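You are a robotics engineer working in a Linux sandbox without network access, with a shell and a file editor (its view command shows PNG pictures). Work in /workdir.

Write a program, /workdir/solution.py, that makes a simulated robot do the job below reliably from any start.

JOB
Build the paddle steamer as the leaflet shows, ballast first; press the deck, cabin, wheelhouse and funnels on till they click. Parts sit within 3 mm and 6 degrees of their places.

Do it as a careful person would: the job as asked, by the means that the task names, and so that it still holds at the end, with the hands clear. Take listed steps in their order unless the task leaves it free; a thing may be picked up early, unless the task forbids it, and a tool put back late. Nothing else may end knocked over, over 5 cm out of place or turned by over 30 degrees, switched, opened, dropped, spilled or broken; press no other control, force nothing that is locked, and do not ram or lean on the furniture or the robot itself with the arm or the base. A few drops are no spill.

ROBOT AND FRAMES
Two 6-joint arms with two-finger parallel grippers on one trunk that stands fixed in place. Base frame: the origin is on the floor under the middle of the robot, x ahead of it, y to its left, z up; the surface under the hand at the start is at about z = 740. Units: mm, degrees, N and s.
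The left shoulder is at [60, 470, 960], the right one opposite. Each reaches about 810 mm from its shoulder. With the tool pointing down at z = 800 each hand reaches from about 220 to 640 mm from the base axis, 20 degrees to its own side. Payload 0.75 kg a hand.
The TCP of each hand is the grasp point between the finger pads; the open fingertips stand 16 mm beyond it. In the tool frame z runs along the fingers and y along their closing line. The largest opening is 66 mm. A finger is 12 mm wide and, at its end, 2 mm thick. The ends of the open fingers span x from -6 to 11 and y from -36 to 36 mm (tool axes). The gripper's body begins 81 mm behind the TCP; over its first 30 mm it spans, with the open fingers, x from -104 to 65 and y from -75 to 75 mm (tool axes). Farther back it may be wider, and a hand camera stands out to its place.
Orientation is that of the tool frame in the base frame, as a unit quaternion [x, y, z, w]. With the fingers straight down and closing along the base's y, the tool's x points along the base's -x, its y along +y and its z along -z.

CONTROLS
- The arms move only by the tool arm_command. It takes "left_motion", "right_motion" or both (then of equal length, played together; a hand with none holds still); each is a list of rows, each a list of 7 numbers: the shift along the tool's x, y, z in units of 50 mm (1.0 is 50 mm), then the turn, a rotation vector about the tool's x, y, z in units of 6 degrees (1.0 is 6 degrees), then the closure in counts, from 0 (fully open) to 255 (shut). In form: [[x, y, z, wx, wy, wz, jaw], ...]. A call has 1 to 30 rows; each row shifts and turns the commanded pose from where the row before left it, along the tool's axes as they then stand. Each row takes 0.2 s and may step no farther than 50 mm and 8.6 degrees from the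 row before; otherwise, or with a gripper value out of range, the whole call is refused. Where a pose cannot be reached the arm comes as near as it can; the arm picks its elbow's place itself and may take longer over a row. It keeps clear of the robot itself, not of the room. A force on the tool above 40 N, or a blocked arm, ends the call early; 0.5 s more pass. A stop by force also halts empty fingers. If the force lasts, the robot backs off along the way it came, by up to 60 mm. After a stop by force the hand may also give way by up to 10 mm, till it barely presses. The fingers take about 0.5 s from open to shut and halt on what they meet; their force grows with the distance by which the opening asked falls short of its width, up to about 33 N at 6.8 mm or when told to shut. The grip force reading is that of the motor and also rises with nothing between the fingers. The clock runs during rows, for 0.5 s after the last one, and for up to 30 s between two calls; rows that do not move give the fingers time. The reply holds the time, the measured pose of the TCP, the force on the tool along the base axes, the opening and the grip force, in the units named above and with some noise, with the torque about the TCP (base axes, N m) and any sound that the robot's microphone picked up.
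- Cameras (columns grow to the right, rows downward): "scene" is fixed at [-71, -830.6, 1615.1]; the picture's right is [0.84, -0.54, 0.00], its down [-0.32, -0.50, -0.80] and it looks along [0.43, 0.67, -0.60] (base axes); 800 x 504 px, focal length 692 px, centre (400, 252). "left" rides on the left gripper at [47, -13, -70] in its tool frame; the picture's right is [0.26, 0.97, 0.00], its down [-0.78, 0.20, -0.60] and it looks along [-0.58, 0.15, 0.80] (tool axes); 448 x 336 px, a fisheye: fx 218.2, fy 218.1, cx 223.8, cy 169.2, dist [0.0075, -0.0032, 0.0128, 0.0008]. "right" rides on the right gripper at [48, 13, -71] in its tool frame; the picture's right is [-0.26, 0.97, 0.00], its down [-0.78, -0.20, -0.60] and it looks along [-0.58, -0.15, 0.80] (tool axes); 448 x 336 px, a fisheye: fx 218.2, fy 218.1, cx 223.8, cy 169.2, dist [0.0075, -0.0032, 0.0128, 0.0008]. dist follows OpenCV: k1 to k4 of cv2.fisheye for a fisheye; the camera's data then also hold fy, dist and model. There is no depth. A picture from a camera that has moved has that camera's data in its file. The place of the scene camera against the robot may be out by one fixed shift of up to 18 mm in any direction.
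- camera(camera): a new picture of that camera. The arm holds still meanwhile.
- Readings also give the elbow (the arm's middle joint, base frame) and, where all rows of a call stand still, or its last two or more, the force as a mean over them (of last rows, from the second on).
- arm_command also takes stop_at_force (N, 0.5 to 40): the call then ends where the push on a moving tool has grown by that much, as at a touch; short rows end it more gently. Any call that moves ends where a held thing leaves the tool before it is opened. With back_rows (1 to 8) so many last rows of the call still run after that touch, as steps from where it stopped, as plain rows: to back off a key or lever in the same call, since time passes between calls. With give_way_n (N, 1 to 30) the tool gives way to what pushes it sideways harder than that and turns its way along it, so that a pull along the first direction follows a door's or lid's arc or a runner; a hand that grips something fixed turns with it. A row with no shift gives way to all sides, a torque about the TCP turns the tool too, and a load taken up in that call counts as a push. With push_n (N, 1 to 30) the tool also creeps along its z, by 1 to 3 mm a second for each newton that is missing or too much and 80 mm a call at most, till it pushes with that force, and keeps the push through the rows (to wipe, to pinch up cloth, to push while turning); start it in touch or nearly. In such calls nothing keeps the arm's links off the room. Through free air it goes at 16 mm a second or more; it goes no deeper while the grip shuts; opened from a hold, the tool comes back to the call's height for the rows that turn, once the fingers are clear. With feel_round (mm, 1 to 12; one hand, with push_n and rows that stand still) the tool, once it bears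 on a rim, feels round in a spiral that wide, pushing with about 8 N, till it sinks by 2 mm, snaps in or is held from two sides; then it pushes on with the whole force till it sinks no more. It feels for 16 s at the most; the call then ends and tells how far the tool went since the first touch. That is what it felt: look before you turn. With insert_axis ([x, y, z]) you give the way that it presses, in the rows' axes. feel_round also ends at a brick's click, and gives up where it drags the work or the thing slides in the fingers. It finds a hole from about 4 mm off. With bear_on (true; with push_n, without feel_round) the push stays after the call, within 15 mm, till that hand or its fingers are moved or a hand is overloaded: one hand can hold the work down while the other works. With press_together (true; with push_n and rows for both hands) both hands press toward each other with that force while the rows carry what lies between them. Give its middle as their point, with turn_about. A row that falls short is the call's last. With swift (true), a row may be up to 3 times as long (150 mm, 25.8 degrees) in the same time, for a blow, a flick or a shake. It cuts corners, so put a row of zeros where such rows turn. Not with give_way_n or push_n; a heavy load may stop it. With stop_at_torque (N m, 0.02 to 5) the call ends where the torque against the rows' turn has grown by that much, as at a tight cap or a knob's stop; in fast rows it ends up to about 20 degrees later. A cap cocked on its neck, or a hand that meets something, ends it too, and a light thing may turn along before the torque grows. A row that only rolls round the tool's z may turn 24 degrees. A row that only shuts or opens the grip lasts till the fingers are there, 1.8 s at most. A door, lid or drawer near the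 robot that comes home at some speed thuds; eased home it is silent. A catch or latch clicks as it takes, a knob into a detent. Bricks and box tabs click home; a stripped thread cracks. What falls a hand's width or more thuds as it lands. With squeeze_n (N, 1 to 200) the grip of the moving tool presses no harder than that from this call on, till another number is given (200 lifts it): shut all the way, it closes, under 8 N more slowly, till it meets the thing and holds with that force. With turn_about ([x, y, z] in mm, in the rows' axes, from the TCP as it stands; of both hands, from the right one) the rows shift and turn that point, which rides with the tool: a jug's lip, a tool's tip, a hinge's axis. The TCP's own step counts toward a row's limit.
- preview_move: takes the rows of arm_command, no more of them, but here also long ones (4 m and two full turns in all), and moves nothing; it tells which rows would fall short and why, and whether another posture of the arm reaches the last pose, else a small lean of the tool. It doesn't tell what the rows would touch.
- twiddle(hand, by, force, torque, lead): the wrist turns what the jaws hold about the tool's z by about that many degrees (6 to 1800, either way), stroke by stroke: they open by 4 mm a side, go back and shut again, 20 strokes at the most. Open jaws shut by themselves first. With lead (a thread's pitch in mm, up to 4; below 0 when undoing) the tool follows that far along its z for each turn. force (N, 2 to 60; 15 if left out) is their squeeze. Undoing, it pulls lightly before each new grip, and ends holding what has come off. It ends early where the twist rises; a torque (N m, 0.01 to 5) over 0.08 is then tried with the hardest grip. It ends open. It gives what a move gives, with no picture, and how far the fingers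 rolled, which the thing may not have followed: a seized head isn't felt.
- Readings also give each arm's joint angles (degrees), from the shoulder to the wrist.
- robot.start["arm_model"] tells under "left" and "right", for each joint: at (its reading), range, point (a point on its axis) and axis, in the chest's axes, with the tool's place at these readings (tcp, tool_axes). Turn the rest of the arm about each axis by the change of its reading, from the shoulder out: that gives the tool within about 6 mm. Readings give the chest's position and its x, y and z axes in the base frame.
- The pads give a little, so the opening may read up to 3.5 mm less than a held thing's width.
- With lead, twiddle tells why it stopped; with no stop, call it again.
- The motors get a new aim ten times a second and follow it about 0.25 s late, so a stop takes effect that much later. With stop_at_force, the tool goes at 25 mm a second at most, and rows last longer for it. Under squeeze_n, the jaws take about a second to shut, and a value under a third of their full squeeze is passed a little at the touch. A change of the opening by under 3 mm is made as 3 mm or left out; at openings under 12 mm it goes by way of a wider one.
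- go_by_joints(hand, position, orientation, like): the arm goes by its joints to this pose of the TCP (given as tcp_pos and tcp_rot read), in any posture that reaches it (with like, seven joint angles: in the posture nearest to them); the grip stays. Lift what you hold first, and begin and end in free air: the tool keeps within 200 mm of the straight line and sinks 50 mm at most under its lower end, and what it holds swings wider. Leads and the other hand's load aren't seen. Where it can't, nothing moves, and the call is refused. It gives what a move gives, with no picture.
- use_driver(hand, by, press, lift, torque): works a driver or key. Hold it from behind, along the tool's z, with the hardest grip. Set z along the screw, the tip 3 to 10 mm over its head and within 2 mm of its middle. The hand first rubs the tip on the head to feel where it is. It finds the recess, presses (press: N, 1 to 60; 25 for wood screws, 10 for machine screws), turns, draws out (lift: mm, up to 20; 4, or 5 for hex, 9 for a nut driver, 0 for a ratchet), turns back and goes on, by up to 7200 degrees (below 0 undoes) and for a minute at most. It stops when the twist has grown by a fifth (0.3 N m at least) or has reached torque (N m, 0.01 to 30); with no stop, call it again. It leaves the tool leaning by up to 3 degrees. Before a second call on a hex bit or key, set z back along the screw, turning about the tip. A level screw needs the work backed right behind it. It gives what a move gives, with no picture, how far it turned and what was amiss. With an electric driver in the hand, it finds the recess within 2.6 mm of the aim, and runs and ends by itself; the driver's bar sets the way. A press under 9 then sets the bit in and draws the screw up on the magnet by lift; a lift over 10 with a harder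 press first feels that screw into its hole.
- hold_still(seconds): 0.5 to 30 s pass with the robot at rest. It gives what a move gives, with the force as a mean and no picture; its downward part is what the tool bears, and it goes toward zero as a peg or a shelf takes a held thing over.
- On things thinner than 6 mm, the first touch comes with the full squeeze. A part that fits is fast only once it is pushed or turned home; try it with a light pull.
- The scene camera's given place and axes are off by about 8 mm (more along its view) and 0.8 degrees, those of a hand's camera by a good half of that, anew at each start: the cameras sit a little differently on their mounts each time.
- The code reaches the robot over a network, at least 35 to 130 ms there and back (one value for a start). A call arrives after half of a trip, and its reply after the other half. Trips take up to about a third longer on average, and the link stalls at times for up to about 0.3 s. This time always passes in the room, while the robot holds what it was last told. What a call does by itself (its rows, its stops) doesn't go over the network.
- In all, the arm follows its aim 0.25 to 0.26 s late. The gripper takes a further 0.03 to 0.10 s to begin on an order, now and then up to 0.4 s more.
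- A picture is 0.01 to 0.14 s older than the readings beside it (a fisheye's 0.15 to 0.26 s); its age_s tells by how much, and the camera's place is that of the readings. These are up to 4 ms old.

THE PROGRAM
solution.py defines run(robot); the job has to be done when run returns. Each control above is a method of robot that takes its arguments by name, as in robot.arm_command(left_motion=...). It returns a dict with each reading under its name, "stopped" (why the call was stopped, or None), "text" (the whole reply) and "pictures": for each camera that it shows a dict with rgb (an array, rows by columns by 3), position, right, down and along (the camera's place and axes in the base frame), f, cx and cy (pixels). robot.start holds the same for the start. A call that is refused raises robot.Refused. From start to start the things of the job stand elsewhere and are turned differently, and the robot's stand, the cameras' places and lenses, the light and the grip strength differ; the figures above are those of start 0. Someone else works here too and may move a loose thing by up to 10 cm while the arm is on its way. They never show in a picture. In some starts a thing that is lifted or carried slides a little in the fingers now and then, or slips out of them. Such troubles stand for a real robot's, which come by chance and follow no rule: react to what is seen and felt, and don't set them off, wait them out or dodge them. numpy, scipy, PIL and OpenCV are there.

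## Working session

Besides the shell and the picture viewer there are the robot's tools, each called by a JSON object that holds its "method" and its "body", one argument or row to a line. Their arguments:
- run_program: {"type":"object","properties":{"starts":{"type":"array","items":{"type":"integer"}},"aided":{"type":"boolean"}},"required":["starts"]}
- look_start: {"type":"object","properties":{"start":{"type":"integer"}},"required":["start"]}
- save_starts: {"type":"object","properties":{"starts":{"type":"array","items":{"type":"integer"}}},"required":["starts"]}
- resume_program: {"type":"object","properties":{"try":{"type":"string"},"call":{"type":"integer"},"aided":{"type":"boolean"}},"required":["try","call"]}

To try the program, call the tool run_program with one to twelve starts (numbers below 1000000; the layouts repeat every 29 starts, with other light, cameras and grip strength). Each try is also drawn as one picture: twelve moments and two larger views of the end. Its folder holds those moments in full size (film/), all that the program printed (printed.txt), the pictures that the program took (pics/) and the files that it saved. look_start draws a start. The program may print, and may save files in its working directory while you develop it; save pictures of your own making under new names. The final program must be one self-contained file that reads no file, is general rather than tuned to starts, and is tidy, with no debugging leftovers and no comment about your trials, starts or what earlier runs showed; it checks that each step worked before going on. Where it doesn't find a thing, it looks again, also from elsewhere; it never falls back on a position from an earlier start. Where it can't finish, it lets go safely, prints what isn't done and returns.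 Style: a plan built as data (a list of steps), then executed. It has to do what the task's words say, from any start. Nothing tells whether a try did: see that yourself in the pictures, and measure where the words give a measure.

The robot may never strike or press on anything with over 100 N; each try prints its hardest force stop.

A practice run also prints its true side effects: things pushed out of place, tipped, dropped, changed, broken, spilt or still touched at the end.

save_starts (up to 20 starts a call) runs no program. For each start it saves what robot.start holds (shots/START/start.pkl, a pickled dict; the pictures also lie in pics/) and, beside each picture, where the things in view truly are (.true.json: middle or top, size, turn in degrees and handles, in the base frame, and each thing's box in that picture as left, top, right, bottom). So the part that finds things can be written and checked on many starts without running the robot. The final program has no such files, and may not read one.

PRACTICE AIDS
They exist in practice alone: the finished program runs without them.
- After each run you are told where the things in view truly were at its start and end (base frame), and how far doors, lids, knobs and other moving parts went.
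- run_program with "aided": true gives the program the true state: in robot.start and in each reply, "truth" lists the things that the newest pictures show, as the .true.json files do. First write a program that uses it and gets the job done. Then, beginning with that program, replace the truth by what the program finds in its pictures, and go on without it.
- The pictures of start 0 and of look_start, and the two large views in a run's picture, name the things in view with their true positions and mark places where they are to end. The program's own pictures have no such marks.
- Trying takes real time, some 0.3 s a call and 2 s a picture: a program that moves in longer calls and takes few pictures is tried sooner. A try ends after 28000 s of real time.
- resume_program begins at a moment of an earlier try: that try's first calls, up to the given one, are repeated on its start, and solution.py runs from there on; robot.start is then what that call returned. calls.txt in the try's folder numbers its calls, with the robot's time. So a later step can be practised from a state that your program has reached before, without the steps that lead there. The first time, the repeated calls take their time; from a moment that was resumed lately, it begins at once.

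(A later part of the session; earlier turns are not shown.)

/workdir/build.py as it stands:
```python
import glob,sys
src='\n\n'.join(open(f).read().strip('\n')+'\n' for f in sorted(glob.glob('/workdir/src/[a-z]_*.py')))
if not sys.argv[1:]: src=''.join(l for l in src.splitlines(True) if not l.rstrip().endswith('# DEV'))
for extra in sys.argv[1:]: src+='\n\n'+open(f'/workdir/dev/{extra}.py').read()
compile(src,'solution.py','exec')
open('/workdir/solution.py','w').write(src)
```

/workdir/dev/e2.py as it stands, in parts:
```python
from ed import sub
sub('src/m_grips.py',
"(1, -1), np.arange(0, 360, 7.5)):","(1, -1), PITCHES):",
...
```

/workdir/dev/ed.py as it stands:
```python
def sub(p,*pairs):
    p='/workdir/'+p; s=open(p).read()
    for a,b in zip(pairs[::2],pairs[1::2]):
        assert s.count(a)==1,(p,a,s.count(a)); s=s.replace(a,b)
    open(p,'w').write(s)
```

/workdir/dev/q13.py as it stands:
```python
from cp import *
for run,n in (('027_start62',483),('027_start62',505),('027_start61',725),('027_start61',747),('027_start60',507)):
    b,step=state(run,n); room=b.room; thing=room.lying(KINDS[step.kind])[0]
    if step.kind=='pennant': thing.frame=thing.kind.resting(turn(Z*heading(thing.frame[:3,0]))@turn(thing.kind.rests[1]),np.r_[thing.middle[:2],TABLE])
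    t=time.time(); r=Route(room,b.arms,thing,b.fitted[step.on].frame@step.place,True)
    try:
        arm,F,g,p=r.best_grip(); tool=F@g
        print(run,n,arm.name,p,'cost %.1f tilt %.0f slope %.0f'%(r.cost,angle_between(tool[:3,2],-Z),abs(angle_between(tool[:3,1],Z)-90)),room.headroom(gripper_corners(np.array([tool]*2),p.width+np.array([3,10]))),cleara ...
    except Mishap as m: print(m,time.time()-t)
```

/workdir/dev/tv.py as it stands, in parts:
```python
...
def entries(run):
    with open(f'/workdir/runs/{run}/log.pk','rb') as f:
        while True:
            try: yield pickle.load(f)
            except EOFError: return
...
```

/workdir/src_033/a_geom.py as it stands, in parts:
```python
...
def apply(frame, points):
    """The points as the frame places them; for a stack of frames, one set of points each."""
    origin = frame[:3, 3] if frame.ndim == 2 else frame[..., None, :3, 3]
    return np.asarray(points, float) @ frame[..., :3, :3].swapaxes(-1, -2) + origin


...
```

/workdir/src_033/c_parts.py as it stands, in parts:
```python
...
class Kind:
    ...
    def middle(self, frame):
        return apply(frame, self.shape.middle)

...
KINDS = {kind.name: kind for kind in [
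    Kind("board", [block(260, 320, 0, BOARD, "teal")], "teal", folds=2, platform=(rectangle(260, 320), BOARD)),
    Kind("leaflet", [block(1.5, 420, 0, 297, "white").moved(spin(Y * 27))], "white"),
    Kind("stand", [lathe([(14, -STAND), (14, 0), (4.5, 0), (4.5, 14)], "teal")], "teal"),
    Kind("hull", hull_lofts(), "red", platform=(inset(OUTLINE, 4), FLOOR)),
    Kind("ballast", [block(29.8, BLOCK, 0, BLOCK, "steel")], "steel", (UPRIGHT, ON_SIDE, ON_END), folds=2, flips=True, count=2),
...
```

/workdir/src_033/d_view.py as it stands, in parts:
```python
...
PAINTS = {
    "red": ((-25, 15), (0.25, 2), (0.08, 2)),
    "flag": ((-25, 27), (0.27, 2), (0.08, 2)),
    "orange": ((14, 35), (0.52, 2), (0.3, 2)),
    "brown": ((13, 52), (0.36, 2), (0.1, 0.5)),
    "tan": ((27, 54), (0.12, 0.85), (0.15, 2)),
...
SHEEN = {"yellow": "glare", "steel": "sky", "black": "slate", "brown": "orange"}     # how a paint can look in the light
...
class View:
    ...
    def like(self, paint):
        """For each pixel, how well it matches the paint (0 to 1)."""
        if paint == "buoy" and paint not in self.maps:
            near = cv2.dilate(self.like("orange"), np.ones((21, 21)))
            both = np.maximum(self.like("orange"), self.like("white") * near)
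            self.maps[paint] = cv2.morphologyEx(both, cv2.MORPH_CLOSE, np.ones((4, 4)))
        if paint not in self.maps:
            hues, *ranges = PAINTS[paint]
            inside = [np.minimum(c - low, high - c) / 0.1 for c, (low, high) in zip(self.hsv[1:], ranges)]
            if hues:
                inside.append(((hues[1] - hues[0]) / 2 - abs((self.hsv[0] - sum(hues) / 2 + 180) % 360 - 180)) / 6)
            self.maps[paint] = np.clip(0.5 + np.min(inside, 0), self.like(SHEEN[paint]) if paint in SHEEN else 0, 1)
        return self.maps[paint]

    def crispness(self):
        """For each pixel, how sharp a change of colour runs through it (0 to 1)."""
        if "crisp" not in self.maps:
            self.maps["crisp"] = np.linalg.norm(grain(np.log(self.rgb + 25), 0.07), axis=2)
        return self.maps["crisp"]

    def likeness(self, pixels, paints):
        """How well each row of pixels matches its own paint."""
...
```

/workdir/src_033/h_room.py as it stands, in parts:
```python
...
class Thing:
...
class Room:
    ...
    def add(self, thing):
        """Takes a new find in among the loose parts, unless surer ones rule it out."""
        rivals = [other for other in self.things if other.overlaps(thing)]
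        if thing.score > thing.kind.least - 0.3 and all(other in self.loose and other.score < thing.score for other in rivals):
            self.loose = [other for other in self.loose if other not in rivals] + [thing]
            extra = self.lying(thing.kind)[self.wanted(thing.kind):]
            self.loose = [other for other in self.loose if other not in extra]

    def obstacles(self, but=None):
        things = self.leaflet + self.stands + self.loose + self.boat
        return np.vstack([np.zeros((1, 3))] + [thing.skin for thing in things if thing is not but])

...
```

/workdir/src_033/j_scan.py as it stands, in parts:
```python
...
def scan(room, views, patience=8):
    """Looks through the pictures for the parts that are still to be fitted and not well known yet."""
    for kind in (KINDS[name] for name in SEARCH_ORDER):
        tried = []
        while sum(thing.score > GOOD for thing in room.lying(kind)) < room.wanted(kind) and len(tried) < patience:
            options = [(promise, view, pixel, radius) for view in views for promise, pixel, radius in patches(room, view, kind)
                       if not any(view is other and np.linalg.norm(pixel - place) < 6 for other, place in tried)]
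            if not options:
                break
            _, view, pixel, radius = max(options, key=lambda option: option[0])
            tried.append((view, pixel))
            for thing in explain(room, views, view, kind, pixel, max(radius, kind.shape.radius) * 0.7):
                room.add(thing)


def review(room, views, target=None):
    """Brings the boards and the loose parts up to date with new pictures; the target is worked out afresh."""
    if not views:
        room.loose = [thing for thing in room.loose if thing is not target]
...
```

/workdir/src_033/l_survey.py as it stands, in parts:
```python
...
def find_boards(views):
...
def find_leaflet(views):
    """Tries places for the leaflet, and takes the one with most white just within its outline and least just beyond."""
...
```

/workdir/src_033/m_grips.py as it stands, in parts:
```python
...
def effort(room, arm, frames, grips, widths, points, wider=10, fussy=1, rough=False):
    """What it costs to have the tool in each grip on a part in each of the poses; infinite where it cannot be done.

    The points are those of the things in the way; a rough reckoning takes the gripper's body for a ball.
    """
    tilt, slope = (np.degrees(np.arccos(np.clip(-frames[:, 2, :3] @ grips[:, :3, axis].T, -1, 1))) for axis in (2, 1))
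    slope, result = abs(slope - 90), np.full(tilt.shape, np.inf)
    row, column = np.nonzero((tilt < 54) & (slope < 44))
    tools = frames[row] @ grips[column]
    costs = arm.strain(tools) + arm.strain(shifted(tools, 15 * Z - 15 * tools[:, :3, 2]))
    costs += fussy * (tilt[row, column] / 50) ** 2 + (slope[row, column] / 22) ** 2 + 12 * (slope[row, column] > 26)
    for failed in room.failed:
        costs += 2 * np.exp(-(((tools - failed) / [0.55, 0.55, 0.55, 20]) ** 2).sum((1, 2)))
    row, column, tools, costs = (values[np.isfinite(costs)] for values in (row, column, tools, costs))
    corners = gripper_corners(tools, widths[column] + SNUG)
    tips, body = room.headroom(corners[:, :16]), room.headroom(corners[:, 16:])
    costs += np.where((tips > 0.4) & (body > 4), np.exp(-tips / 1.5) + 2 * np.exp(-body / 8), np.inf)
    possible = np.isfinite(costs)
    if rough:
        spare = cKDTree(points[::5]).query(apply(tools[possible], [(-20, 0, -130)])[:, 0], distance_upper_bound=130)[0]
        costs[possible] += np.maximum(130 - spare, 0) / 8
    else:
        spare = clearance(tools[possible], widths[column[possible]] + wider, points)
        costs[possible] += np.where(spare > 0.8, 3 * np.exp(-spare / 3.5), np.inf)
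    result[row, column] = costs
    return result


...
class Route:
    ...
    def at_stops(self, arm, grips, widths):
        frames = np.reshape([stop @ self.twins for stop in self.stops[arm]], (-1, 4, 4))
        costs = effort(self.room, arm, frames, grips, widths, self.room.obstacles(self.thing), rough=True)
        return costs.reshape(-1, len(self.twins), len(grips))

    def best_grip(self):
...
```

```bash
cd /workdir/dev && export OMP_NUM_THREADS=1 OPENBLAS_NUM_THREADS=1 && python - <<'E'
from ed import sub
sub('src/m_grips.py','''        frames = np.reshape([stop @ self.twins for stop in self.stops[arm]], (-1, 4, 4))
        costs = effort(self.room, arm, frames, grips, widths, self.room.obstacles(self.thing), rough=True)
        return costs.reshape(-1, len(self.twins), len(grips))
''','''        points = self.room.obstacles(self.thing)[::5]
        costs = [effort(self.room, arm, stop @ self.twins, grips, widths, points, rough=True) for stop in self.stops[arm]]
        return np.reshape(costs, (-1, len(self.twins), len(grips)))
''','cKDTree(points[::5]).query(apply(tools[possible]','cKDTree(points).query(apply(tools[possible]')
sub('src/j_scan.py','''                room.add(thing)


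def review''','''                room.add(thing)
        for view in views:      # the colour maps take much memory
            view.maps.pop(kind.paint, None)


def review''')
sub('src/d_view.py','''        if paint == "buoy" and paint not in self.maps:
            near = cv2.dilate(self.like("orange"), np.ones((21, 21)))
            both = np.maximum(self.like("orange"), self.like("white") * near)
            self.maps[paint] = cv2.morphologyEx(both, cv2.MORPH_CLOSE, np.ones((4, 4)))
        if paint not in self.maps:
            hues, *ranges = PAINTS[paint]
            inside = [np.minimum(c - low, high - c) / 0.1 for c, (low, high) in zip(self.hsv[1:], ranges)]
            if hues:
                inside.append(((hues[1] - hues[0]) / 2 - abs((self.hsv[0] - sum(hues) / 2 + 180) % 360 - 180)) / 6)
            self.maps[paint] = np.clip(0.5 + np.min(inside, 0), self.like(SHEEN[paint]) if paint in SHEEN else 0, 1)
        return self.maps[paint]
''','''        if paint not in self.maps:
            self.maps[paint] = self._match(paint)
        return self.maps[paint]

    def _match(self, paint):
        if paint == "buoy":
            orange = self._match("orange")
            both = np.maximum(orange, self._match("white") * cv2.dilate(orange, np.ones((21, 21))))
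            return cv2.morphologyEx(both, cv2.MORPH_CLOSE, np.ones((4, 4)))
        hues, *ranges = PAINTS[paint]
        inside = [np.minimum(c - low, high - c) / 0.1 for c, (low, high) in zip(self.hsv[1:], ranges)]
        if hues:
            inside.append(((hues[1] - hues[0]) / 2 - abs((self.hsv[0] - sum(hues) / 2 + 180) % 360 - 180)) / 6)
        return np.clip(0.5 + np.min(inside, 0), self._match(SHEEN[paint]) if paint in SHEEN else 0, 1)
''')
E
python q13.py; cat > q20.py <<'E'
from tv import *
import resource
def mem(s): print(s,resource.getrusage(0).ru_maxrss//1024,'MB')
mem('start')
for e in entries(sys.argv[1]):
    if e[0]=='trace' and e[2]=='survey': break
views=[mkview(v) for v in e[4]]; mem('views %d'%len(views))
room=Room(); T=[Thing(KINDS[k],f,score=s) for k,f,s in e[5]]
room.boards=find_boards(views); mem('boards'); room.leaflet=[find_leaflet(views)]; mem('leaflet'); room.loose=[t for t in T if t.kind.name=='hull']
t=time.time(); scan(room,views,20); mem('scan %.1f'%(time.time()-t)); print([(t.kind.name,t.middle.round().tolist(),round(t.score,2)) for t in room.loose]); print([sorted(v.maps) for v in views][:8])
E
cat tv.py | head -30
```

```text
027_start62 483 right Pinch(centre=(0, 0, 22), axis=array([0., 1., 0.]), width=20, depth=2.5, cost=1, rough=False) cost 227.6 tilt 34 slope 34 [2.38 0.43] [-1.02 -2.65 -2.55 -2.16] 3.9380407333374023
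027_start62 505 right Pinch(centre=(0, 0, 44), axis=array([0., 1., 0.]), width=13.4, depth=2.5, cost=3, rough=True) cost 130.8 tilt 42 slope 40 [ 2.03 -0.22] [-1.71  1.01  1.15  1.15] 3.8601510524749756
027_start61 725 right Pinch(centre=(0, 0, 13), axis=array([0.88, 0.47, 0.  ]), width=12, depth=-1.5, cost=2, rough=True) cost 15.1 tilt 18 slope 18 [4.51 3.41] [4. 4. 4. 4.] 1.5368905067443848
027_start61 747 right Pinch(centre=(0, 0, 13), axis=array([0.88, 0.47, 0.  ]), width=12, depth=-1.5, cost=2, rough=True) cost 8.7 tilt 41 slope 18 [1.39 0.29] [4. 4. 4. 4.] 1.4995296001434326
027_start60 507 right Pinch(centre=(0, 0, 26), axis=array([0., 1., 0.]), width=20, depth=5, cost=0, rough=False) cost 5.4 tilt 37 slope 0 [3.59 3.58] [-0.04  0.91  1.55  4.  ] 3.7597899436950684
131 MB
"""tv.py RUN call[,call..] [zoom half] : draws the traced views"""
from ld import *
def entries(run):
    with open(f'/workdir/runs/{run}/log.pk','rb') as f:
        while True:
            try: yield pickle.load(f)
            except EOFError: return
def mk(d):
    v=View(d['pic'],d['gains']); v.place(d['frame'],fingers(d['gap'],.4),d['tool']); v.gap=d['gap']; return v
def traced(run,calls=None,tags=None):
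    for e in entries(run):
        if e[0]=='trace' and e[4] and (calls is None or e[1] in calls) and (tags is None or e[2] in tags):
            yield e[1],e[2],e[3],[mk(d) for d in e[4]],[Thing(KINDS[k],f,score=s) for k,f,s in e[5]],e[6]
if __name__=='__main__':
    ims=[]; args=sys.argv[1:]; plain='p' in args; half=[float(a[1:]) for a in args if a[0]=='z']; args=[a for a in args if a[0] not in 'pz']
    for run,calls in zip(args[::2],args[1::2]):
        for n,tag,name,V,T,k in traced(run,list(map(int,calls.split(',')))):
            for v in V:
                if half:
                    c=[t for t in T if t.kind.name in name] or T; t=min(c,key=lambda t:np.linalg.norm(t.middle-v.eye))
                    im=zoom(v,[] if plain else [t.solid]+[u.solid for u in T if u is not t],t.middle,half[0],400)
                else: im=draw(v,[] if plain else [t.solid for t in T],sc=1.5)
                cv2.putText(im,f'{run[4:]} {n} {tag} {name}',(3,14),0,.5,(255,255,0)); ims.append(im)
    sheet(ims,min(len(ims),4 if half else 3 if len(ims)!=4 else 2))
```

```bash
cd /workdir/dev && export OMP_NUM_THREADS=1 OPENBLAS_NUM_THREADS=1 && sed -i 's/mkview/mk/' q20.py && python q20.py 033_start102; cd ..; grep -v board runs/033_start102/trace.txt | cut -c1-150; rm -rf runs/00[5-9]_* runs/01*_start*/pics runs/033_*; du -sh runs
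```

```text
start 100 MB
views 20 204 MB
boards 216 MB
leaflet 257 MB
scan 9.6 267 MB
[('hull', [517.0, -11.0, 760.0], 2), ('deck', [713.0, 332.0, 764.0], np.float64(1.48)), ('cabin', [596.0, 355.0, 769.0], np.float64(1.53)), ('wheelhouse', [635.0, 231.0, 763.0], np.float64(1.23)), ('wheel', [495.0, 340.0, 773.0], np.float64(1.4)), ('lifebuoy', [497.0, -376.0, 760.0], np.float64(1.32)), ('lifebuoy', [498.0, -295.0, 760.0], np.float64(1.17)), ('funnel', [629.0, -298.0, 758.0], np.float64(1.6)), ('funnel', [488.0, -220.0, 750.0], np.float64(1.37)), ('barrel', [335.0, -523.0, 754.0], np.float64(1.36)), ('barrel', [415.0, -357.0, 762.0], np.float64(1.27)), ('mast', [606.0, -461.0, 796.0], np.float64(1.35)), ('funnel top', [578.0, -296.0, 756.0], np.float64(1.22)), ('funnel top', [559.0, -334.0, 756.0], np.float64(1.2)), ('ballast', [594.0, 199.0, 758.0], np.float64(1.29)), ('ballast', [489.0, 135.0, 754.0], np.float64(1.41))]
[['crisp', np.str_('glass'), 'teal'], ['crisp', 'teal'], ['crisp', 'teal'], ['crisp', np.str_('glass'), np.str_('pane'), 'teal'], ['crisp', np.str_('pane'), 'teal'], ['crisp', np.str_('glass'), np.str_('pane'), 'teal'], ['crisp', 'teal'], ['crisp', np.str_('hoop'), 'teal']]
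74 147s calibrated  n[8] worst[2.39] offsets[0.0 -0.1 0.4 1.1 1.4 1.2 0.2 -0.1 -0.1 -0.6 1.0 0.4]
74 147s calibrated  n[28] worst[5.44] offsets[-0.1 -0.2 0.4 1.5 1.4 1.4 0.2 -0.3 0.3 -0.6 0.9 0.9]
74 147s survey  
80 174s find lifebuoy score[1.38 1.37]
80 174s counted  
80 174s == hull cpu[21.95]
87 187s find hull score[1.66]
93 204s last hull score[1.55] moved[-2.0 1.2 0.2 0.6 -0.5 -0.1] cost[0.76] tilt[22.33]
97 281s grip hull gap[3.40] width[3.50] miss[-0.9 -0.4 -1.2 0.2 -0.4 0.2] shut[1.8 0.3 -1.0 -0.1 0.2 -0.2]
6.9G	runs
```

```bash
cd /workdir && python build.py hook && rm -rf src_033 && cp -r src src_034; (while sleep 20; do echo $(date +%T) $(free -m | awk '/Mem/{print $3,$7}') $(ps -eo rss --sort=-rss | sed -n 2,4p); done > /tmp/mem.log 2>&1 &)
```

```text
(no output)
```

{"method": "run_program", "body": {
  "starts": [90,99,106,91,89,94,96,86,95,103],
  "aided": true
}}

```text
start 90: the program ran to its end; ended at 1707 s after 847 calls; force stops 0; side effects: none; picture: runs/034_start90/film.png
truly, at the start (base frame, mm): toy steamer hull middle [490.0, 67.0, 760.0], turned -148.0 degrees; ballast block middle [460.0, 494.0, 750.0], turned -99.0 degrees; ballast block middle [521.0, 324.0, 758.0], turned 86.0 degrees; paddle wheel middle [543.0, 446.0, 774.0], turned -90.0 degrees; funnel top middle [561.0, -211.0, 755.0], turned 116.0 degrees; toy lifebuoy middle [500.0, -195.0, 760.0], turned -90.0 degrees; toy barrel middle [427.0, -366.0, 762.0], turned 57.0 degrees; funnel top middle [624.0, -203.0, 755.0], turned 151.0 degrees; toy lifebuoy middle [500.0, -275.0, 760.0], turned -90.0 degrees; toy barrel middle [355.0, -392.0, 750.0], turned -83.0 degrees; toy mast middle [610.0, -360.0, 796.0], turned -90.0 degrees; toy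 pennant middle [363.0, -273.0, 744.0], turned 82.0 degrees; steamer deck middle [749.0, 373.0, 761.0], turned -90.0 degrees; steamer cabin middle [643.0, 430.0, 770.0], turned -90.0 degrees; wheelhouse middle [612.0, 288.0, 763.0], turned 25.0 degrees; steamer funnel middle [663.0, -234.0, 758.0], turned -112.0 degrees
truly, at the end (base frame, mm): toy steamer hull middle [273.0, -11.0, 760.0], turned -91.0 degrees; paddle wheel middle [275.0, 106.0, 770.0], turned -91.0 degrees; funnel top middle [274.0, 19.0, 852.0], turned -124.0 degrees; toy lifebuoy middle [251.0, 54.0, 783.0], turned -30.0 degrees; toy barrel middle [251.0, -78.0, 792.0], turned -5.0 degrees; toy lifebuoy middle [299.0, 53.0, 783.0], turned 165.0 degrees; toy barrel middle [295.0, -79.0, 792.0], turned -170.0 degrees; steamer deck middle [273.0, -35.0, 781.0], turned -91.0 degrees; steamer cabin middle [273.0, -11.0, 800.0], turned -90.0 degrees; wheelhouse middle [273.0, -39.0, 823.0], turned -91.0 degrees; steamer funnel middle [274.0, 20.0, 831.0], turned -137.0 degrees; steamer funnel middle [273.0, -7.0, 831.0], turned -17.0 degrees; small toy parts board middle [540.0, -280.0, 751.0], turned -90.0 degrees; large toy parts board middle [649.0, 375.0, 746.0], turned -90.0 degrees
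aft ballast: the left arm fell short: stopped in row 7 (left hand): the held thing left the tool; the c
aft ballast: the left arm fell short: stopped in row 6 (left hand): the held thing left the tool; the c
deck: the left arm fell short: stopped in row 16 (left hand): the held thing left the tool; the 
The paddle steamer is built.
calls 847 time 1707 cpu 187

start 99: the program ran to its end; ended at 1469 s after 760 calls; force stops 0; side effects: none; picture: runs/034_start99/film.png
truly, at the start (base frame, mm): toy steamer hull middle [456.0, -116.0, 760.0], turned -28.0 degrees; ballast block middle [494.0, 423.0, 750.0], turned 156.0 degrees; ballast block middle [510.0, 170.0, 758.0], turned -90.0 degrees; paddle wheel middle [515.0, 336.0, 774.0], turned -90.0 degrees; funnel top middle [635.0, -341.0, 755.0], turned 97.0 degrees; toy lifebuoy middle [500.0, -295.0, 760.0], turned -90.0 degrees; toy barrel middle [455.0, -318.0, 762.0], turned 24.0 degrees; funnel top middle [617.0, -297.0, 755.0], turned -108.0 degrees; toy lifebuoy middle [500.0, -375.0, 760.0], turned -90.0 degrees; toy barrel middle [392.0, -401.0, 762.0], turned -38.0 degrees; toy mast middle [610.0, -460.0, 796.0], turned -90.0 degrees; toy pennant middle [366.0, -481.0, 744.0], turned -104.0 degrees; steamer deck middle [720.0, 263.0, 761.0], turned -90.0 degrees; steamer cabin middle [615.0, 320.0, 770.0], turned -90.0 degrees; wheelhouse middle [615.0, 190.0, 763.0], turned -90.0 degrees; steamer funnel middle [660.0, -295.0, 771.0], turned -90.0 degrees
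truly, at the end (base frame, mm): toy steamer hull middle [278.0, -20.0, 760.0], turned -92.0 degrees; paddle wheel middle [282.0, 98.0, 770.0], turned 88.0 degrees; funnel top middle [279.0, -15.0, 852.0], turned -36.0 degrees; toy lifebuoy middle [306.0, 44.0, 783.0], turned 90.0 degrees; toy barrel middle [299.0, -88.0, 792.0], turned 144.0 degrees; funnel top middle [279.0, 11.0, 852.0], turned -168.0 degrees; toy lifebuoy middle [257.0, 46.0, 783.0], turned 135.0 degrees; toy barrel middle [255.0, -87.0, 792.0], turned -54.0 degrees; toy mast middle [276.0, -121.0, 826.0], turned -90.0 degrees; toy pennant middle [276.0, -110.0, 859.0], turned -92.0 degrees; steamer deck middle [278.0, -44.0, 781.0], turned -92.0 degrees; steamer cabin middle [278.0, -20.0, 800.0], turned -92.0 degrees; wheelhouse middle [278.0, -48.0, 823.0], turned -91.0 degrees; steamer funnel middle [279.0, -16.0, 831.0], turned 0.0 degrees; steamer funnel middle [279.0, 11.0, 831.0], turned -168.0 degrees; small toy parts board middle [540.0, -380.0, 751.0], turned -90.0 degrees
paddle wheel: the left arm fell short: stopped in row 6 (left hand): the held thing left the tool; the c
The paddle steamer is built.
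calls 760 time 1469 cpu 142

start 106: the program ran to its end; ended at 1565 s after 783 calls; force stops 0; side effects: none; picture: runs/034_start106/film.png
truly, at the start (base frame, mm): toy steamer hull middle [506.0, 73.0, 760.0], turned -33.0 degrees; ballast block middle [559.0, 278.0, 758.0], turned -176.0 degrees; ballast block middle [496.0, 262.0, 758.0], turned -74.0 degrees; paddle wheel middle [540.0, 458.0, 774.0], turned -96.0 degrees; funnel top middle [580.0, -195.0, 755.0], turned -90.0 degrees; toy lifebuoy middle [500.0, -195.0, 760.0], turned -90.0 degrees; toy barrel middle [447.0, -188.0, 762.0], turned 111.0 degrees; funnel top middle [493.0, -155.0, 755.0], turned -92.0 degrees; toy lifebuoy middle [500.0, -275.0, 760.0], turned -90.0 degrees; toy barrel middle [460.0, -433.0, 754.0], turned -38.0 degrees; toy mast middle [610.0, -360.0, 796.0], turned -90.0 degrees; toy pennant middle [390.0, -441.0, 744.0], turned 42.0 degrees; steamer deck middle [737.0, 364.0, 761.0], turned -96.0 degrees; steamer cabin middle [638.0, 432.0, 770.0], turned -96.0 degrees; wheelhouse middle [447.0, 509.0, 755.0], turned -152.0 degrees; steamer funnel middle [680.0, -224.0, 758.0], turned -171.0 degrees
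truly, at the end (base frame, mm): toy steamer hull middle [276.0, -17.0, 760.0], turned -91.0 degrees; paddle wheel middle [278.0, 101.0, 770.0], turned 89.0 degrees; funnel top middle [276.0, 15.0, 852.0], turned -134.0 degrees; toy lifebuoy middle [301.0, 48.0, 783.0], turned 74.0 degrees; toy barrel middle [253.0, -84.0, 792.0], turned 64.0 degrees; funnel top middle [276.0, -12.0, 852.0], turned -4.0 degrees; toy lifebuoy middle [253.0, 47.0, 783.0], turned 164.0 degrees; toy barrel middle [297.0, -85.0, 792.0], turned -160.0 degrees; toy mast middle [273.0, -118.0, 826.0], turned 131.0 degrees; toy pennant middle [274.0, -106.0, 859.0], turned -92.0 degrees; steamer deck middle [275.0, -41.0, 781.0], turned -91.0 degrees; steamer cabin middle [276.0, -17.0, 800.0], turned -91.0 degrees; wheelhouse middle [275.0, -45.0, 823.0], turned -91.0 degrees; steamer funnel middle [276.0, -13.0, 831.0], turned -104.0 degrees; steamer funnel middle [276.0, 14.0, 831.0], turned -122.0 degrees; small toy parts board middle [541.0, -278.0, 751.0], turned -90.0 degrees
aft ballast: the left arm fell short: stopped in row 5 (left hand): the held thing left the tool; the c
aft ballast: the left arm fell short: stopped in row 6 (left hand): the held thing left the tool; the c
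fore funnel: the right arm fell short: stopped in row 6 (right hand): the held thing left the tool; the
The paddle steamer is built.
calls 783 time 1565 cpu 177

start 91: the program ran to its end; ended at 1361 s after 693 calls; force stops 0; side effects: none; picture: runs/034_start91/film.png
truly, at the start (base frame, mm): toy steamer hull middle [482.0, 13.0, 760.0], turned -48.0 degrees; ballast block middle [540.0, 338.0, 758.0], turned -81.0 degrees; ballast block middle [540.0, 286.0, 758.0], turned 3.0 degrees; paddle wheel middle [530.0, 434.0, 774.0], turned -81.0 degrees; funnel top middle [580.0, -195.0, 755.0], turned -90.0 degrees; toy lifebuoy middle [500.0, -195.0, 760.0], turned -90.0 degrees; toy barrel middle [491.0, -424.0, 754.0], turned 88.0 degrees; funnel top middle [580.0, -275.0, 755.0], turned -90.0 degrees; toy lifebuoy middle [500.0, -275.0, 760.0], turned -90.0 degrees; toy barrel middle [241.0, -314.0, 754.0], turned 51.0 degrees; toy mast middle [610.0, -360.0, 796.0], turned -90.0 degrees; toy pennant middle [434.0, -338.0, 759.0], turned -169.0 degrees; steamer deck middle [744.0, 393.0, 761.0], turned -81.0 degrees; steamer cabin middle [631.0, 433.0, 770.0], turned -81.0 degrees; wheelhouse middle [614.0, 270.0, 763.0], turned -53.0 degrees; steamer funnel middle [572.0, -238.0, 758.0], turned -69.0 degrees
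truly, at the end (base frame, mm): toy steamer hull middle [279.0, -13.0, 760.0], turned -90.0 degrees; paddle wheel middle [279.0, 104.0, 770.0], turned -90.0 degrees; funnel top middle [278.0, 18.0, 852.0], turned 32.0 degrees; toy lifebuoy middle [255.0, 52.0, 783.0], turned 150.0 degrees; toy barrel middle [256.0, -81.0, 792.0], turned -33.0 degrees; funnel top middle [279.0, -9.0, 852.0], turned -164.0 degrees; toy lifebuoy middle [303.0, 52.0, 783.0], turned 60.0 degrees; toy barrel middle [300.0, -81.0, 792.0], turned -69.0 degrees; toy mast middle [278.0, -115.0, 826.0], turned 87.0 degrees; toy pennant middle [278.0, -103.0, 859.0], turned -91.0 degrees; steamer deck middle [278.0, -37.0, 781.0], turned -91.0 degrees; steamer cabin middle [279.0, -13.0, 800.0], turned -90.0 degrees; wheelhouse middle [278.0, -41.0, 823.0], turned -91.0 degrees; steamer funnel middle [279.0, 18.0, 831.0], turned 151.0 degrees; steamer funnel middle [279.0, -9.0, 831.0], turned -1.0 degrees; small toy parts board middle [541.0, -280.0, 751.0], turned -90.0 degrees
The paddle steamer is built.
calls 693 time 1361 cpu 138

start 89: the program ran to its end; ended at 1613 s after 825 calls; force stops 0; side effects: none; picture: runs/034_start89/film.png
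truly, at the start (base frame, mm): toy steamer hull middle [509.0, -18.0, 760.0], turned -118.0 degrees; ballast block middle [523.0, 294.0, 758.0], turned -102.0 degrees; ballast block middle [524.0, 231.0, 758.0], turned -52.0 degrees; paddle wheel middle [548.0, 387.0, 774.0], turned -102.0 degrees; funnel top middle [577.0, -304.0, 755.0], turned -91.0 degrees; toy lifebuoy middle [497.0, -303.0, 760.0], turned -91.0 degrees; toy barrel middle [342.0, -481.0, 750.0], turned -94.0 degrees; funnel top middle [576.0, -384.0, 755.0], turned -91.0 degrees; toy lifebuoy middle [496.0, -383.0, 760.0], turned -91.0 degrees; toy barrel middle [349.0, -322.0, 750.0], turned 92.0 degrees; toy mast middle [605.0, -469.0, 796.0], turned -91.0 degrees; toy pennant middle [434.0, -382.0, 759.0], turned 5.0 degrees; steamer deck middle [734.0, 274.0, 761.0], turned -102.0 degrees; steamer cabin middle [642.0, 351.0, 770.0], turned -102.0 degrees; wheelhouse middle [625.0, 192.0, 763.0], turned 18.0 degrees; steamer funnel middle [647.0, -334.0, 758.0], turned -56.0 degrees
truly, at the end (base frame, mm): toy steamer hull middle [270.0, -18.0, 760.0], turned -90.0 degrees; paddle wheel middle [271.0, 99.0, 770.0], turned 90.0 degrees; funnel top middle [271.0, 13.0, 852.0], turned -122.0 degrees; toy lifebuoy middle [247.0, 46.0, 783.0], turned 150.0 degrees; toy barrel middle [248.0, -86.0, 792.0], turned 46.0 degrees; funnel top middle [270.0, -14.0, 852.0], turned -61.0 degrees; toy lifebuoy middle [295.0, 47.0, 783.0], turned 14.0 degrees; toy barrel middle [292.0, -86.0, 792.0], turned 162.0 degrees; toy mast middle [270.0, -120.0, 826.0], turned 149.0 degrees; toy pennant middle [270.0, -108.0, 859.0], turned -91.0 degrees; steamer deck middle [270.0, -42.0, 781.0], turned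 -90.0 degrees; steamer cabin middle [270.0, -18.0, 800.0], turned -90.0 degrees; wheelhouse middle [270.0, -46.0, 823.0], turned -90.0 degrees; steamer funnel middle [270.0, -14.0, 831.0], turned -30.0 degrees; steamer funnel middle [270.0, 13.0, 831.0], turned -1.0 degrees; small toy parts board middle [536.0, -388.0, 751.0], turned -91.0 degrees
deck: the deck is not where it was
deck: the left arm fell short: stopped in row 12 (left hand): the held thing left the tool; the 
The paddle steamer is built.
calls 825 time 1613 cpu 167

start 94: the program ran to its end; ended at 1458 s after 705 calls; force stops 0; side effects: none; picture: runs/034_start94/film.png
truly, at the start (base frame, mm): toy steamer hull middle [548.0, -12.0, 760.0], turned -69.0 degrees; ballast block middle [518.0, 299.0, 758.0], turned -84.0 degrees; ballast block middle [525.0, 230.0, 758.0], turned -84.0 degrees; paddle wheel middle [513.0, 396.0, 774.0], turned -84.0 degrees; funnel top middle [678.0, -260.0, 755.0], turned 60.0 degrees; toy lifebuoy middle [500.0, -245.0, 760.0], turned -90.0 degrees; toy barrel middle [499.0, -447.0, 762.0], turned -82.0 degrees; funnel top middle [576.0, -250.0, 755.0], turned -140.0 degrees; toy lifebuoy middle [500.0, -325.0, 760.0], turned -90.0 degrees; toy barrel middle [365.0, -465.0, 754.0], turned 61.0 degrees; toy mast middle [610.0, -410.0, 796.0], turned -90.0 degrees; toy pennant middle [368.0, -344.0, 751.0], turned -116.0 degrees; steamer deck middle [724.0, 345.0, 761.0], turned -84.0 degrees; steamer cabin middle [614.0, 390.0, 770.0], turned -84.0 degrees; wheelhouse middle [575.0, 225.0, 763.0], turned -124.0 degrees; steamer funnel middle [633.0, -286.0, 758.0], turned -100.0 degrees
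truly, at the end (base frame, mm): toy steamer hull middle [276.0, -10.0, 760.0], turned -89.0 degrees; paddle wheel middle [275.0, 107.0, 770.0], turned 91.0 degrees; funnel top middle [276.0, -6.0, 852.0], turned 179.0 degrees; toy lifebuoy middle [253.0, 54.0, 783.0], turned 151.0 degrees; toy barrel middle [299.0, -78.0, 792.0], turned 98.0 degrees; funnel top middle [276.0, 21.0, 852.0], turned -4.0 degrees; toy lifebuoy middle [301.0, 55.0, 783.0], turned 61.0 degrees; toy barrel middle [256.0, -78.0, 792.0], turned 121.0 degrees; toy mast middle [277.0, -112.0, 826.0], turned -150.0 degrees; toy pennant middle [278.0, -100.0, 859.0], turned -89.0 degrees; steamer deck middle [277.0, -34.0, 781.0], turned -89.0 degrees; steamer cabin middle [276.0, -10.0, 800.0], turned -90.0 degrees; wheelhouse middle [277.0, -38.0, 823.0], turned 91.0 degrees; steamer funnel middle [276.0, 21.0, 831.0], turned -164.0 degrees; steamer funnel middle [276.0, -6.0, 831.0], turned 14.0 degrees; small toy parts board middle [540.0, -330.0, 751.0], turned -90.0 degrees
The paddle steamer is built.
calls 705 time 1458 cpu 168

start 96: the program ran to its end; ended at 1341 s after 694 calls; force stops 0; side effects: none; picture: runs/034_start96/film.png
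truly, at the start (base frame, mm): toy steamer hull middle [495.0, 39.0, 760.0], turned -10.0 degrees; ballast block middle [498.0, 360.0, 758.0], turned -106.0 degrees; ballast block middle [515.0, 300.0, 758.0], turned 17.0 degrees; paddle wheel middle [529.0, 451.0, 774.0], turned -106.0 degrees; funnel top middle [580.0, -245.0, 755.0], turned -90.0 degrees; toy lifebuoy middle [500.0, -245.0, 760.0], turned -90.0 degrees; toy barrel middle [470.0, -395.0, 762.0], turned -17.0 degrees; funnel top middle [542.0, -277.0, 755.0], turned -168.0 degrees; toy lifebuoy middle [500.0, -325.0, 760.0], turned -90.0 degrees; toy barrel middle [349.0, -396.0, 750.0], turned -90.0 degrees; toy mast middle [610.0, -410.0, 796.0], turned -90.0 degrees; toy pennant middle [459.0, -249.0, 759.0], turned 89.0 degrees; steamer deck middle [707.0, 325.0, 761.0], turned -106.0 degrees; steamer cabin middle [621.0, 408.0, 770.0], turned -106.0 degrees; wheelhouse middle [585.0, 268.0, 763.0], turned 158.0 degrees; steamer funnel middle [660.0, -245.0, 771.0], turned -90.0 degrees
truly, at the end (base frame, mm): toy steamer hull middle [272.0, -11.0, 760.0], turned -90.0 degrees; paddle wheel middle [274.0, 105.0, 770.0], turned 90.0 degrees; funnel top middle [272.0, -7.0, 852.0], turned -1.0 degrees; toy lifebuoy middle [296.0, 53.0, 783.0], turned -1.0 degrees; toy barrel middle [294.0, -79.0, 792.0], turned 42.0 degrees; funnel top middle [273.0, 20.0, 852.0], turned 117.0 degrees; toy lifebuoy middle [250.0, 54.0, 783.0], turned 165.0 degrees; toy barrel middle [249.0, -78.0, 792.0], turned 86.0 degrees; toy mast middle [271.0, -113.0, 826.0], turned -30.0 degrees; toy pennant middle [271.0, -102.0, 859.0], turned -91.0 degrees; steamer deck middle [272.0, -35.0, 781.0], turned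 -91.0 degrees; steamer cabin middle [272.0, -11.0, 800.0], turned -91.0 degrees; wheelhouse middle [272.0, -39.0, 823.0], turned 89.0 degrees; steamer funnel middle [272.0, -7.0, 831.0], turned -1.0 degrees; steamer funnel middle [273.0, 20.0, 831.0], turned 89.0 degrees; small toy parts board middle [540.0, -330.0, 751.0], turned -90.0 degrees
The paddle steamer is built.
calls 694 time 1341 cpu 137

start 86: the program ran to its end; ended at 1375 s after 707 calls; force stops 0; side effects: none; picture: runs/034_start86/film.png
truly, at the start (base frame, mm): toy steamer hull middle [469.0, 11.0, 760.0], turned 114.0 degrees; ballast block middle [496.0, 327.0, 758.0], turned -92.0 degrees; ballast block middle [500.0, 237.0, 758.0], turned -101.0 degrees; paddle wheel middle [505.0, 424.0, 774.0], turned -92.0 degrees; funnel top middle [541.0, -274.0, 755.0], turned 101.0 degrees; toy lifebuoy middle [500.0, -245.0, 760.0], turned -90.0 degrees; toy barrel middle [420.0, -454.0, 762.0], turned -125.0 degrees; funnel top middle [499.0, -191.0, 752.0], turned 134.0 degrees; toy lifebuoy middle [500.0, -325.0, 760.0], turned -90.0 degrees; toy barrel middle [329.0, -290.0, 754.0], turned 42.0 degrees; toy mast middle [610.0, -410.0, 796.0], turned -90.0 degrees; toy pennant middle [239.0, -280.0, 751.0], turned -114.0 degrees; steamer deck middle [707.0, 342.0, 761.0], turned -92.0 degrees; steamer cabin middle [604.0, 403.0, 770.0], turned -92.0 degrees; wheelhouse middle [611.0, 251.0, 763.0], turned -173.0 degrees; steamer funnel middle [667.0, -256.0, 758.0], turned -165.0 degrees
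truly, at the end (base frame, mm): toy steamer hull middle [286.0, -16.0, 760.0], turned -90.0 degrees; paddle wheel middle [286.0, 101.0, 770.0], turned 90.0 degrees; toy lifebuoy middle [310.0, 48.0, 783.0], turned 76.0 degrees; toy barrel middle [308.0, -83.0, 792.0], turned -21.0 degrees; toy lifebuoy middle [262.0, 48.0, 783.0], turned 151.0 degrees; toy barrel middle [264.0, -84.0, 792.0], turned 43.0 degrees; steamer deck middle [286.0, -40.0, 781.0], turned -90.0 degrees; steamer cabin middle [286.0, -16.0, 800.0], turned -90.0 degrees; wheelhouse middle [286.0, -44.0, 823.0], turned 90.0 degrees; steamer funnel middle [286.0, -12.0, 831.0], turned -17.0 degrees; steamer funnel middle [286.0, 15.0, 831.0], turned 177.0 degrees; small toy parts board middle [540.0, -330.0, 751.0], turned -90.0 degrees; large toy parts board middle [607.0, 348.0, 746.0], turned -92.0 degrees
fore ballast: the ballast is not where it was
cabin: the cabin has slid in the fingers
The paddle steamer is built.
calls 707 time 1375 cpu 150

start 95: the program ran to its end; ended at 1457 s after 719 calls; force stops 0; side effects: none; picture: runs/034_start95/film.png
truly, at the start (base frame, mm): toy steamer hull middle [517.0, 13.0, 760.0], turned 29.0 degrees; ballast block middle [494.0, 348.0, 758.0], turned -7.0 degrees; ballast block middle [491.0, 298.0, 756.0], turned 39.0 degrees; paddle wheel middle [542.0, 502.0, 774.0], turned -103.0 degrees; funnel top middle [563.0, -231.0, 755.0], turned -42.0 degrees; toy lifebuoy middle [500.0, -195.0, 760.0], turned -90.0 degrees; toy barrel middle [341.0, -193.0, 754.0], turned 0.0 degrees; funnel top middle [618.0, -227.0, 755.0], turned -88.0 degrees; toy lifebuoy middle [500.0, -275.0, 760.0], turned -90.0 degrees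; toy barrel middle [264.0, -260.0, 754.0], turned 73.0 degrees; toy mast middle [610.0, -360.0, 796.0], turned -90.0 degrees; toy pennant middle [511.0, -423.0, 751.0], turned 176.0 degrees; steamer deck middle [726.0, 385.0, 761.0], turned -103.0 degrees; steamer cabin middle [636.0, 464.0, 770.0], turned -103.0 degrees; wheelhouse middle [610.0, 319.0, 763.0], turned 112.0 degrees; steamer funnel middle [498.0, -121.0, 750.0], turned 107.0 degrees
truly, at the end (base frame, mm): toy steamer hull middle [279.0, -8.0, 760.0], turned -89.0 degrees; paddle wheel middle [279.0, 109.0, 770.0], turned -89.0 degrees; funnel top middle [279.0, 24.0, 852.0], turned 163.0 degrees; toy lifebuoy middle [255.0, 57.0, 783.0], turned 90.0 degrees; toy barrel middle [258.0, -76.0, 792.0], turned -91.0 degrees; funnel top middle [280.0, -3.0, 852.0], turned 153.0 degrees; toy lifebuoy middle [302.0, 55.0, 783.0], turned 45.0 degrees; toy barrel middle [302.0, -75.0, 792.0], turned 161.0 degrees; toy mast middle [280.0, -109.0, 826.0], turned -165.0 degrees; toy pennant middle [280.0, -97.0, 859.0], turned -89.0 degrees; steamer deck middle [279.0, -32.0, 781.0], turned -90.0 degrees; steamer cabin middle [279.0, -8.0, 800.0], turned -90.0 degrees; wheelhouse middle [279.0, -36.0, 823.0], turned 90.0 degrees; steamer funnel middle [279.0, 23.0, 831.0], turned -104.0 degrees; steamer funnel middle [279.0, -4.0, 831.0], turned -41.0 degrees; small toy parts board middle [540.0, -280.0, 751.0], turned -90.0 degrees
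The paddle steamer is built.
calls 719 time 1456 cpu 208

start 103: the program ran to its end; ended at 1596 s after 785 calls; force stops 0; side effects: none; picture: runs/034_start103/film.png
truly, at the start (base frame, mm): toy steamer hull middle [470.0, -73.0, 760.0], turned 104.0 degrees; ballast block middle [521.0, 113.0, 750.0], turned -151.0 degrees; ballast block middle [555.0, 172.0, 758.0], turned -2.0 degrees; paddle wheel middle [527.0, 341.0, 774.0], turned -91.0 degrees; funnel top middle [573.0, -328.0, 755.0], turned -9.0 degrees; toy lifebuoy middle [500.0, -295.0, 760.0], turned -90.0 degrees; toy barrel middle [400.0, -335.0, 762.0], turned -111.0 degrees; funnel top middle [515.0, -241.0, 752.0], turned -66.0 degrees; toy lifebuoy middle [500.0, -375.0, 760.0], turned -90.0 degrees; toy barrel middle [412.0, -428.0, 762.0], turned -39.0 degrees; toy mast middle [610.0, -460.0, 796.0], turned -90.0 degrees; toy pennant middle [206.0, -289.0, 751.0], turned 13.0 degrees; steamer deck middle [730.0, 262.0, 761.0], turned -91.0 degrees; steamer cabin middle [627.0, 322.0, 770.0], turned -91.0 degrees; wheelhouse middle [638.0, 159.0, 763.0], turned 103.0 degrees; steamer funnel middle [615.0, -297.0, 758.0], turned -166.0 degrees
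truly, at the end (base frame, mm): toy steamer hull middle [281.0, -18.0, 760.0], turned -90.0 degrees; paddle wheel middle [283.0, 99.0, 770.0], turned -90.0 degrees; toy lifebuoy middle [258.0, 47.0, 783.0], turned 90.0 degrees; toy barrel middle [259.0, -85.0, 792.0], turned -97.0 degrees; toy lifebuoy middle [305.0, 48.0, 783.0], turned 60.0 degrees; toy barrel middle [303.0, -85.0, 792.0], turned -114.0 degrees; toy mast middle [281.0, -119.0, 826.0], turned -105.0 degrees; toy pennant middle [281.0, -107.0, 859.0], turned -91.0 degrees; steamer deck middle [281.0, -42.0, 781.0], turned -90.0 degrees; steamer cabin middle [281.0, -18.0, 800.0], turned -90.0 degrees; wheelhouse middle [281.0, -46.0, 823.0], turned 90.0 degrees; steamer funnel middle [282.0, 13.0, 831.0], turned 61.0 degrees; steamer funnel middle [281.0, -14.0, 831.0], turned 42.0 degrees; small toy parts board middle [540.0, -380.0, 751.0], turned -90.0 degrees; large toy parts board middle [630.0, 267.0, 746.0], turned -91.0 degrees
The paddle steamer is built.
calls 785 time 1596 cpu 174
```

```bash
cd /workdir/dev && export OMP_NUM_THREADS=1 OPENBLAS_NUM_THREADS=1 && sort -k2 -n /tmp/mem.log | tail -2; cat ok.py; python ok.py '034_*'
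```

```text
12:23:49 2535 1449 287084 286052 285580
12:24:09 2586 1398 287084 286056 285580
"""ok.py GLOB: the build against the truth last seen"""
from tv import *
import glob
REF={'ballast':[(10,0,754),(-63,0,754)],'wheel':[(-141,0,770)],'deck':[(0,0,781)],'barrel':[(44,22,792),(44,-22,792)],'lifebuoy':[(-88,24,783),(-88,-24,783)],'cabin':[(-24,0,800)],'funnel':[(-55,0,831),(-28,0,831)],'wheelhouse':[(4,0,823)],'mast':[(78,0,826)],'funnel top':[(-55,0,852),(-28,0,852)],'pennant':[(66,0,859)]}
for path in sorted(glob.glob('/workdir/runs/'+sys.argv[1])):
    run=os.path.basename(path); hull=None; seen={}; mish=[]; stops=0; n=0
    if not os.path.exists(path+'/log.pk'): continue
    for e in entries(run):
        if e[0]=='trace' and e[2]=='MISHAP': mish.append(e[3])
        if e[0]!='call': continue
        n=e[1]; T=[t for t in e[4].get('truth') or [] if 'centre' in t and any(k in t['name'] for k in NAME)]
        for t in T:
            if kname(t)=='hull': hull=pose([*t['centre'][:2],0],turn(Z*t['yaw']))@pose(24*X); hy=t['yaw']
        if hull is None: continue
        for t in T:
            k=kname(t)
            for i,r in enumerate(REF.get(k,())):
                d=apply(inverse(hull),np.array(t['centre'],float))-r
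                if np.linalg.norm(d[:2])<12 and abs(d[2])<25:
                    arc={'ballast':180,'wheel':180,'wheelhouse':180,'deck':360,'cabin':360,'pennant':360}.get(k); tilt=t.get('tilt',0)
                    tilt=min(tilt,180-tilt) if KINDS[k].flips else tilt
                    seen[k,i]=(n,d,(t['yaw']-hy+arc/2)%arc-arc/2 if arc else 0,0 if k=='wheel' else tilt)
    bad=[f'{k}{i}:unseen' for k in REF for i in range(len(REF[k])) if (k,i) not in seen and not (k=='funnel' and (k,1-i) in seen)]
    bad+=[f'{k}{i}@{m}:{d.round(1)} yaw{y:.0f} tilt{t:.0f}' for (k,i),(m,d,y,t) in seen.items() if np.linalg.norm(d)>2.4 or abs(y)>3.5 or t>3]
    old=[f'{k}{i}@{m}' for (k,i),(m,*_) in seen.items() if k!='ballast' and m<n-25]
    print(run,n,'OK' if not bad else bad,'old',old,len(mish),'mishaps')
034_start103 785 OK old [] 0 mishaps
034_start106 783 OK old [] 3 mishaps
034_start86 707 OK old [] 2 mishaps
034_start89 825 OK old [] 2 mishaps
034_start90 847 OK old [] 3 mishaps
034_start91 693 OK old [] 0 mishaps
034_start94 705 OK old [] 0 mishaps
034_start95 719 OK old [] 0 mishaps
034_start96 694 OK old [] 0 mishaps
034_start99 760 OK old [] 1 mishaps
```

```bash
cd /workdir; ls; cat build.py; wc -l src/*.py; ls runs | tail -15
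```

```text
allt.pkl
build.py
dev
mont.py
pics
resume_old.txt
runs
shots
solution.py
src
src_016
src_020
src_023
src_027
src_034
start0
tab.py
v
import glob,sys
src='\n\n'.join(open(f).read().strip('\n')+'\n' for f in sorted(glob.glob('/workdir/src/[a-z]_*.py')))
if not sys.argv[1:]: src=''.join(l for l in src.splitlines(True) if not l.rstrip().endswith('# DEV'))
for extra in sys.argv[1:]: src+='\n\n'+open(f'/workdir/dev/{extra}.py').read()
compile(src,'solution.py','exec')
open('/workdir/solution.py','w').write(src)
    91 src/a_geom.py
   109 src/b_shape.py
   148 src/c_parts.py
   258 src/d_view.py
    69 src/e_fit.py
    57 src/f_search.py
   210 src/g_arm.py
   143 src/h_room.py
   146 src/j_scan.py
    75 src/k_ways.py
   178 src/l_survey.py
   206 src/m_grips.py
    48 src/n_plan.py
   428 src/o_build.py
  2166 total
028_start0
029_start62
030_start62
031_start61
032_start61
034_start103
034_start106
034_start86
034_start89
034_start90
034_start91
034_start94
034_start95
034_start96
034_start99
```

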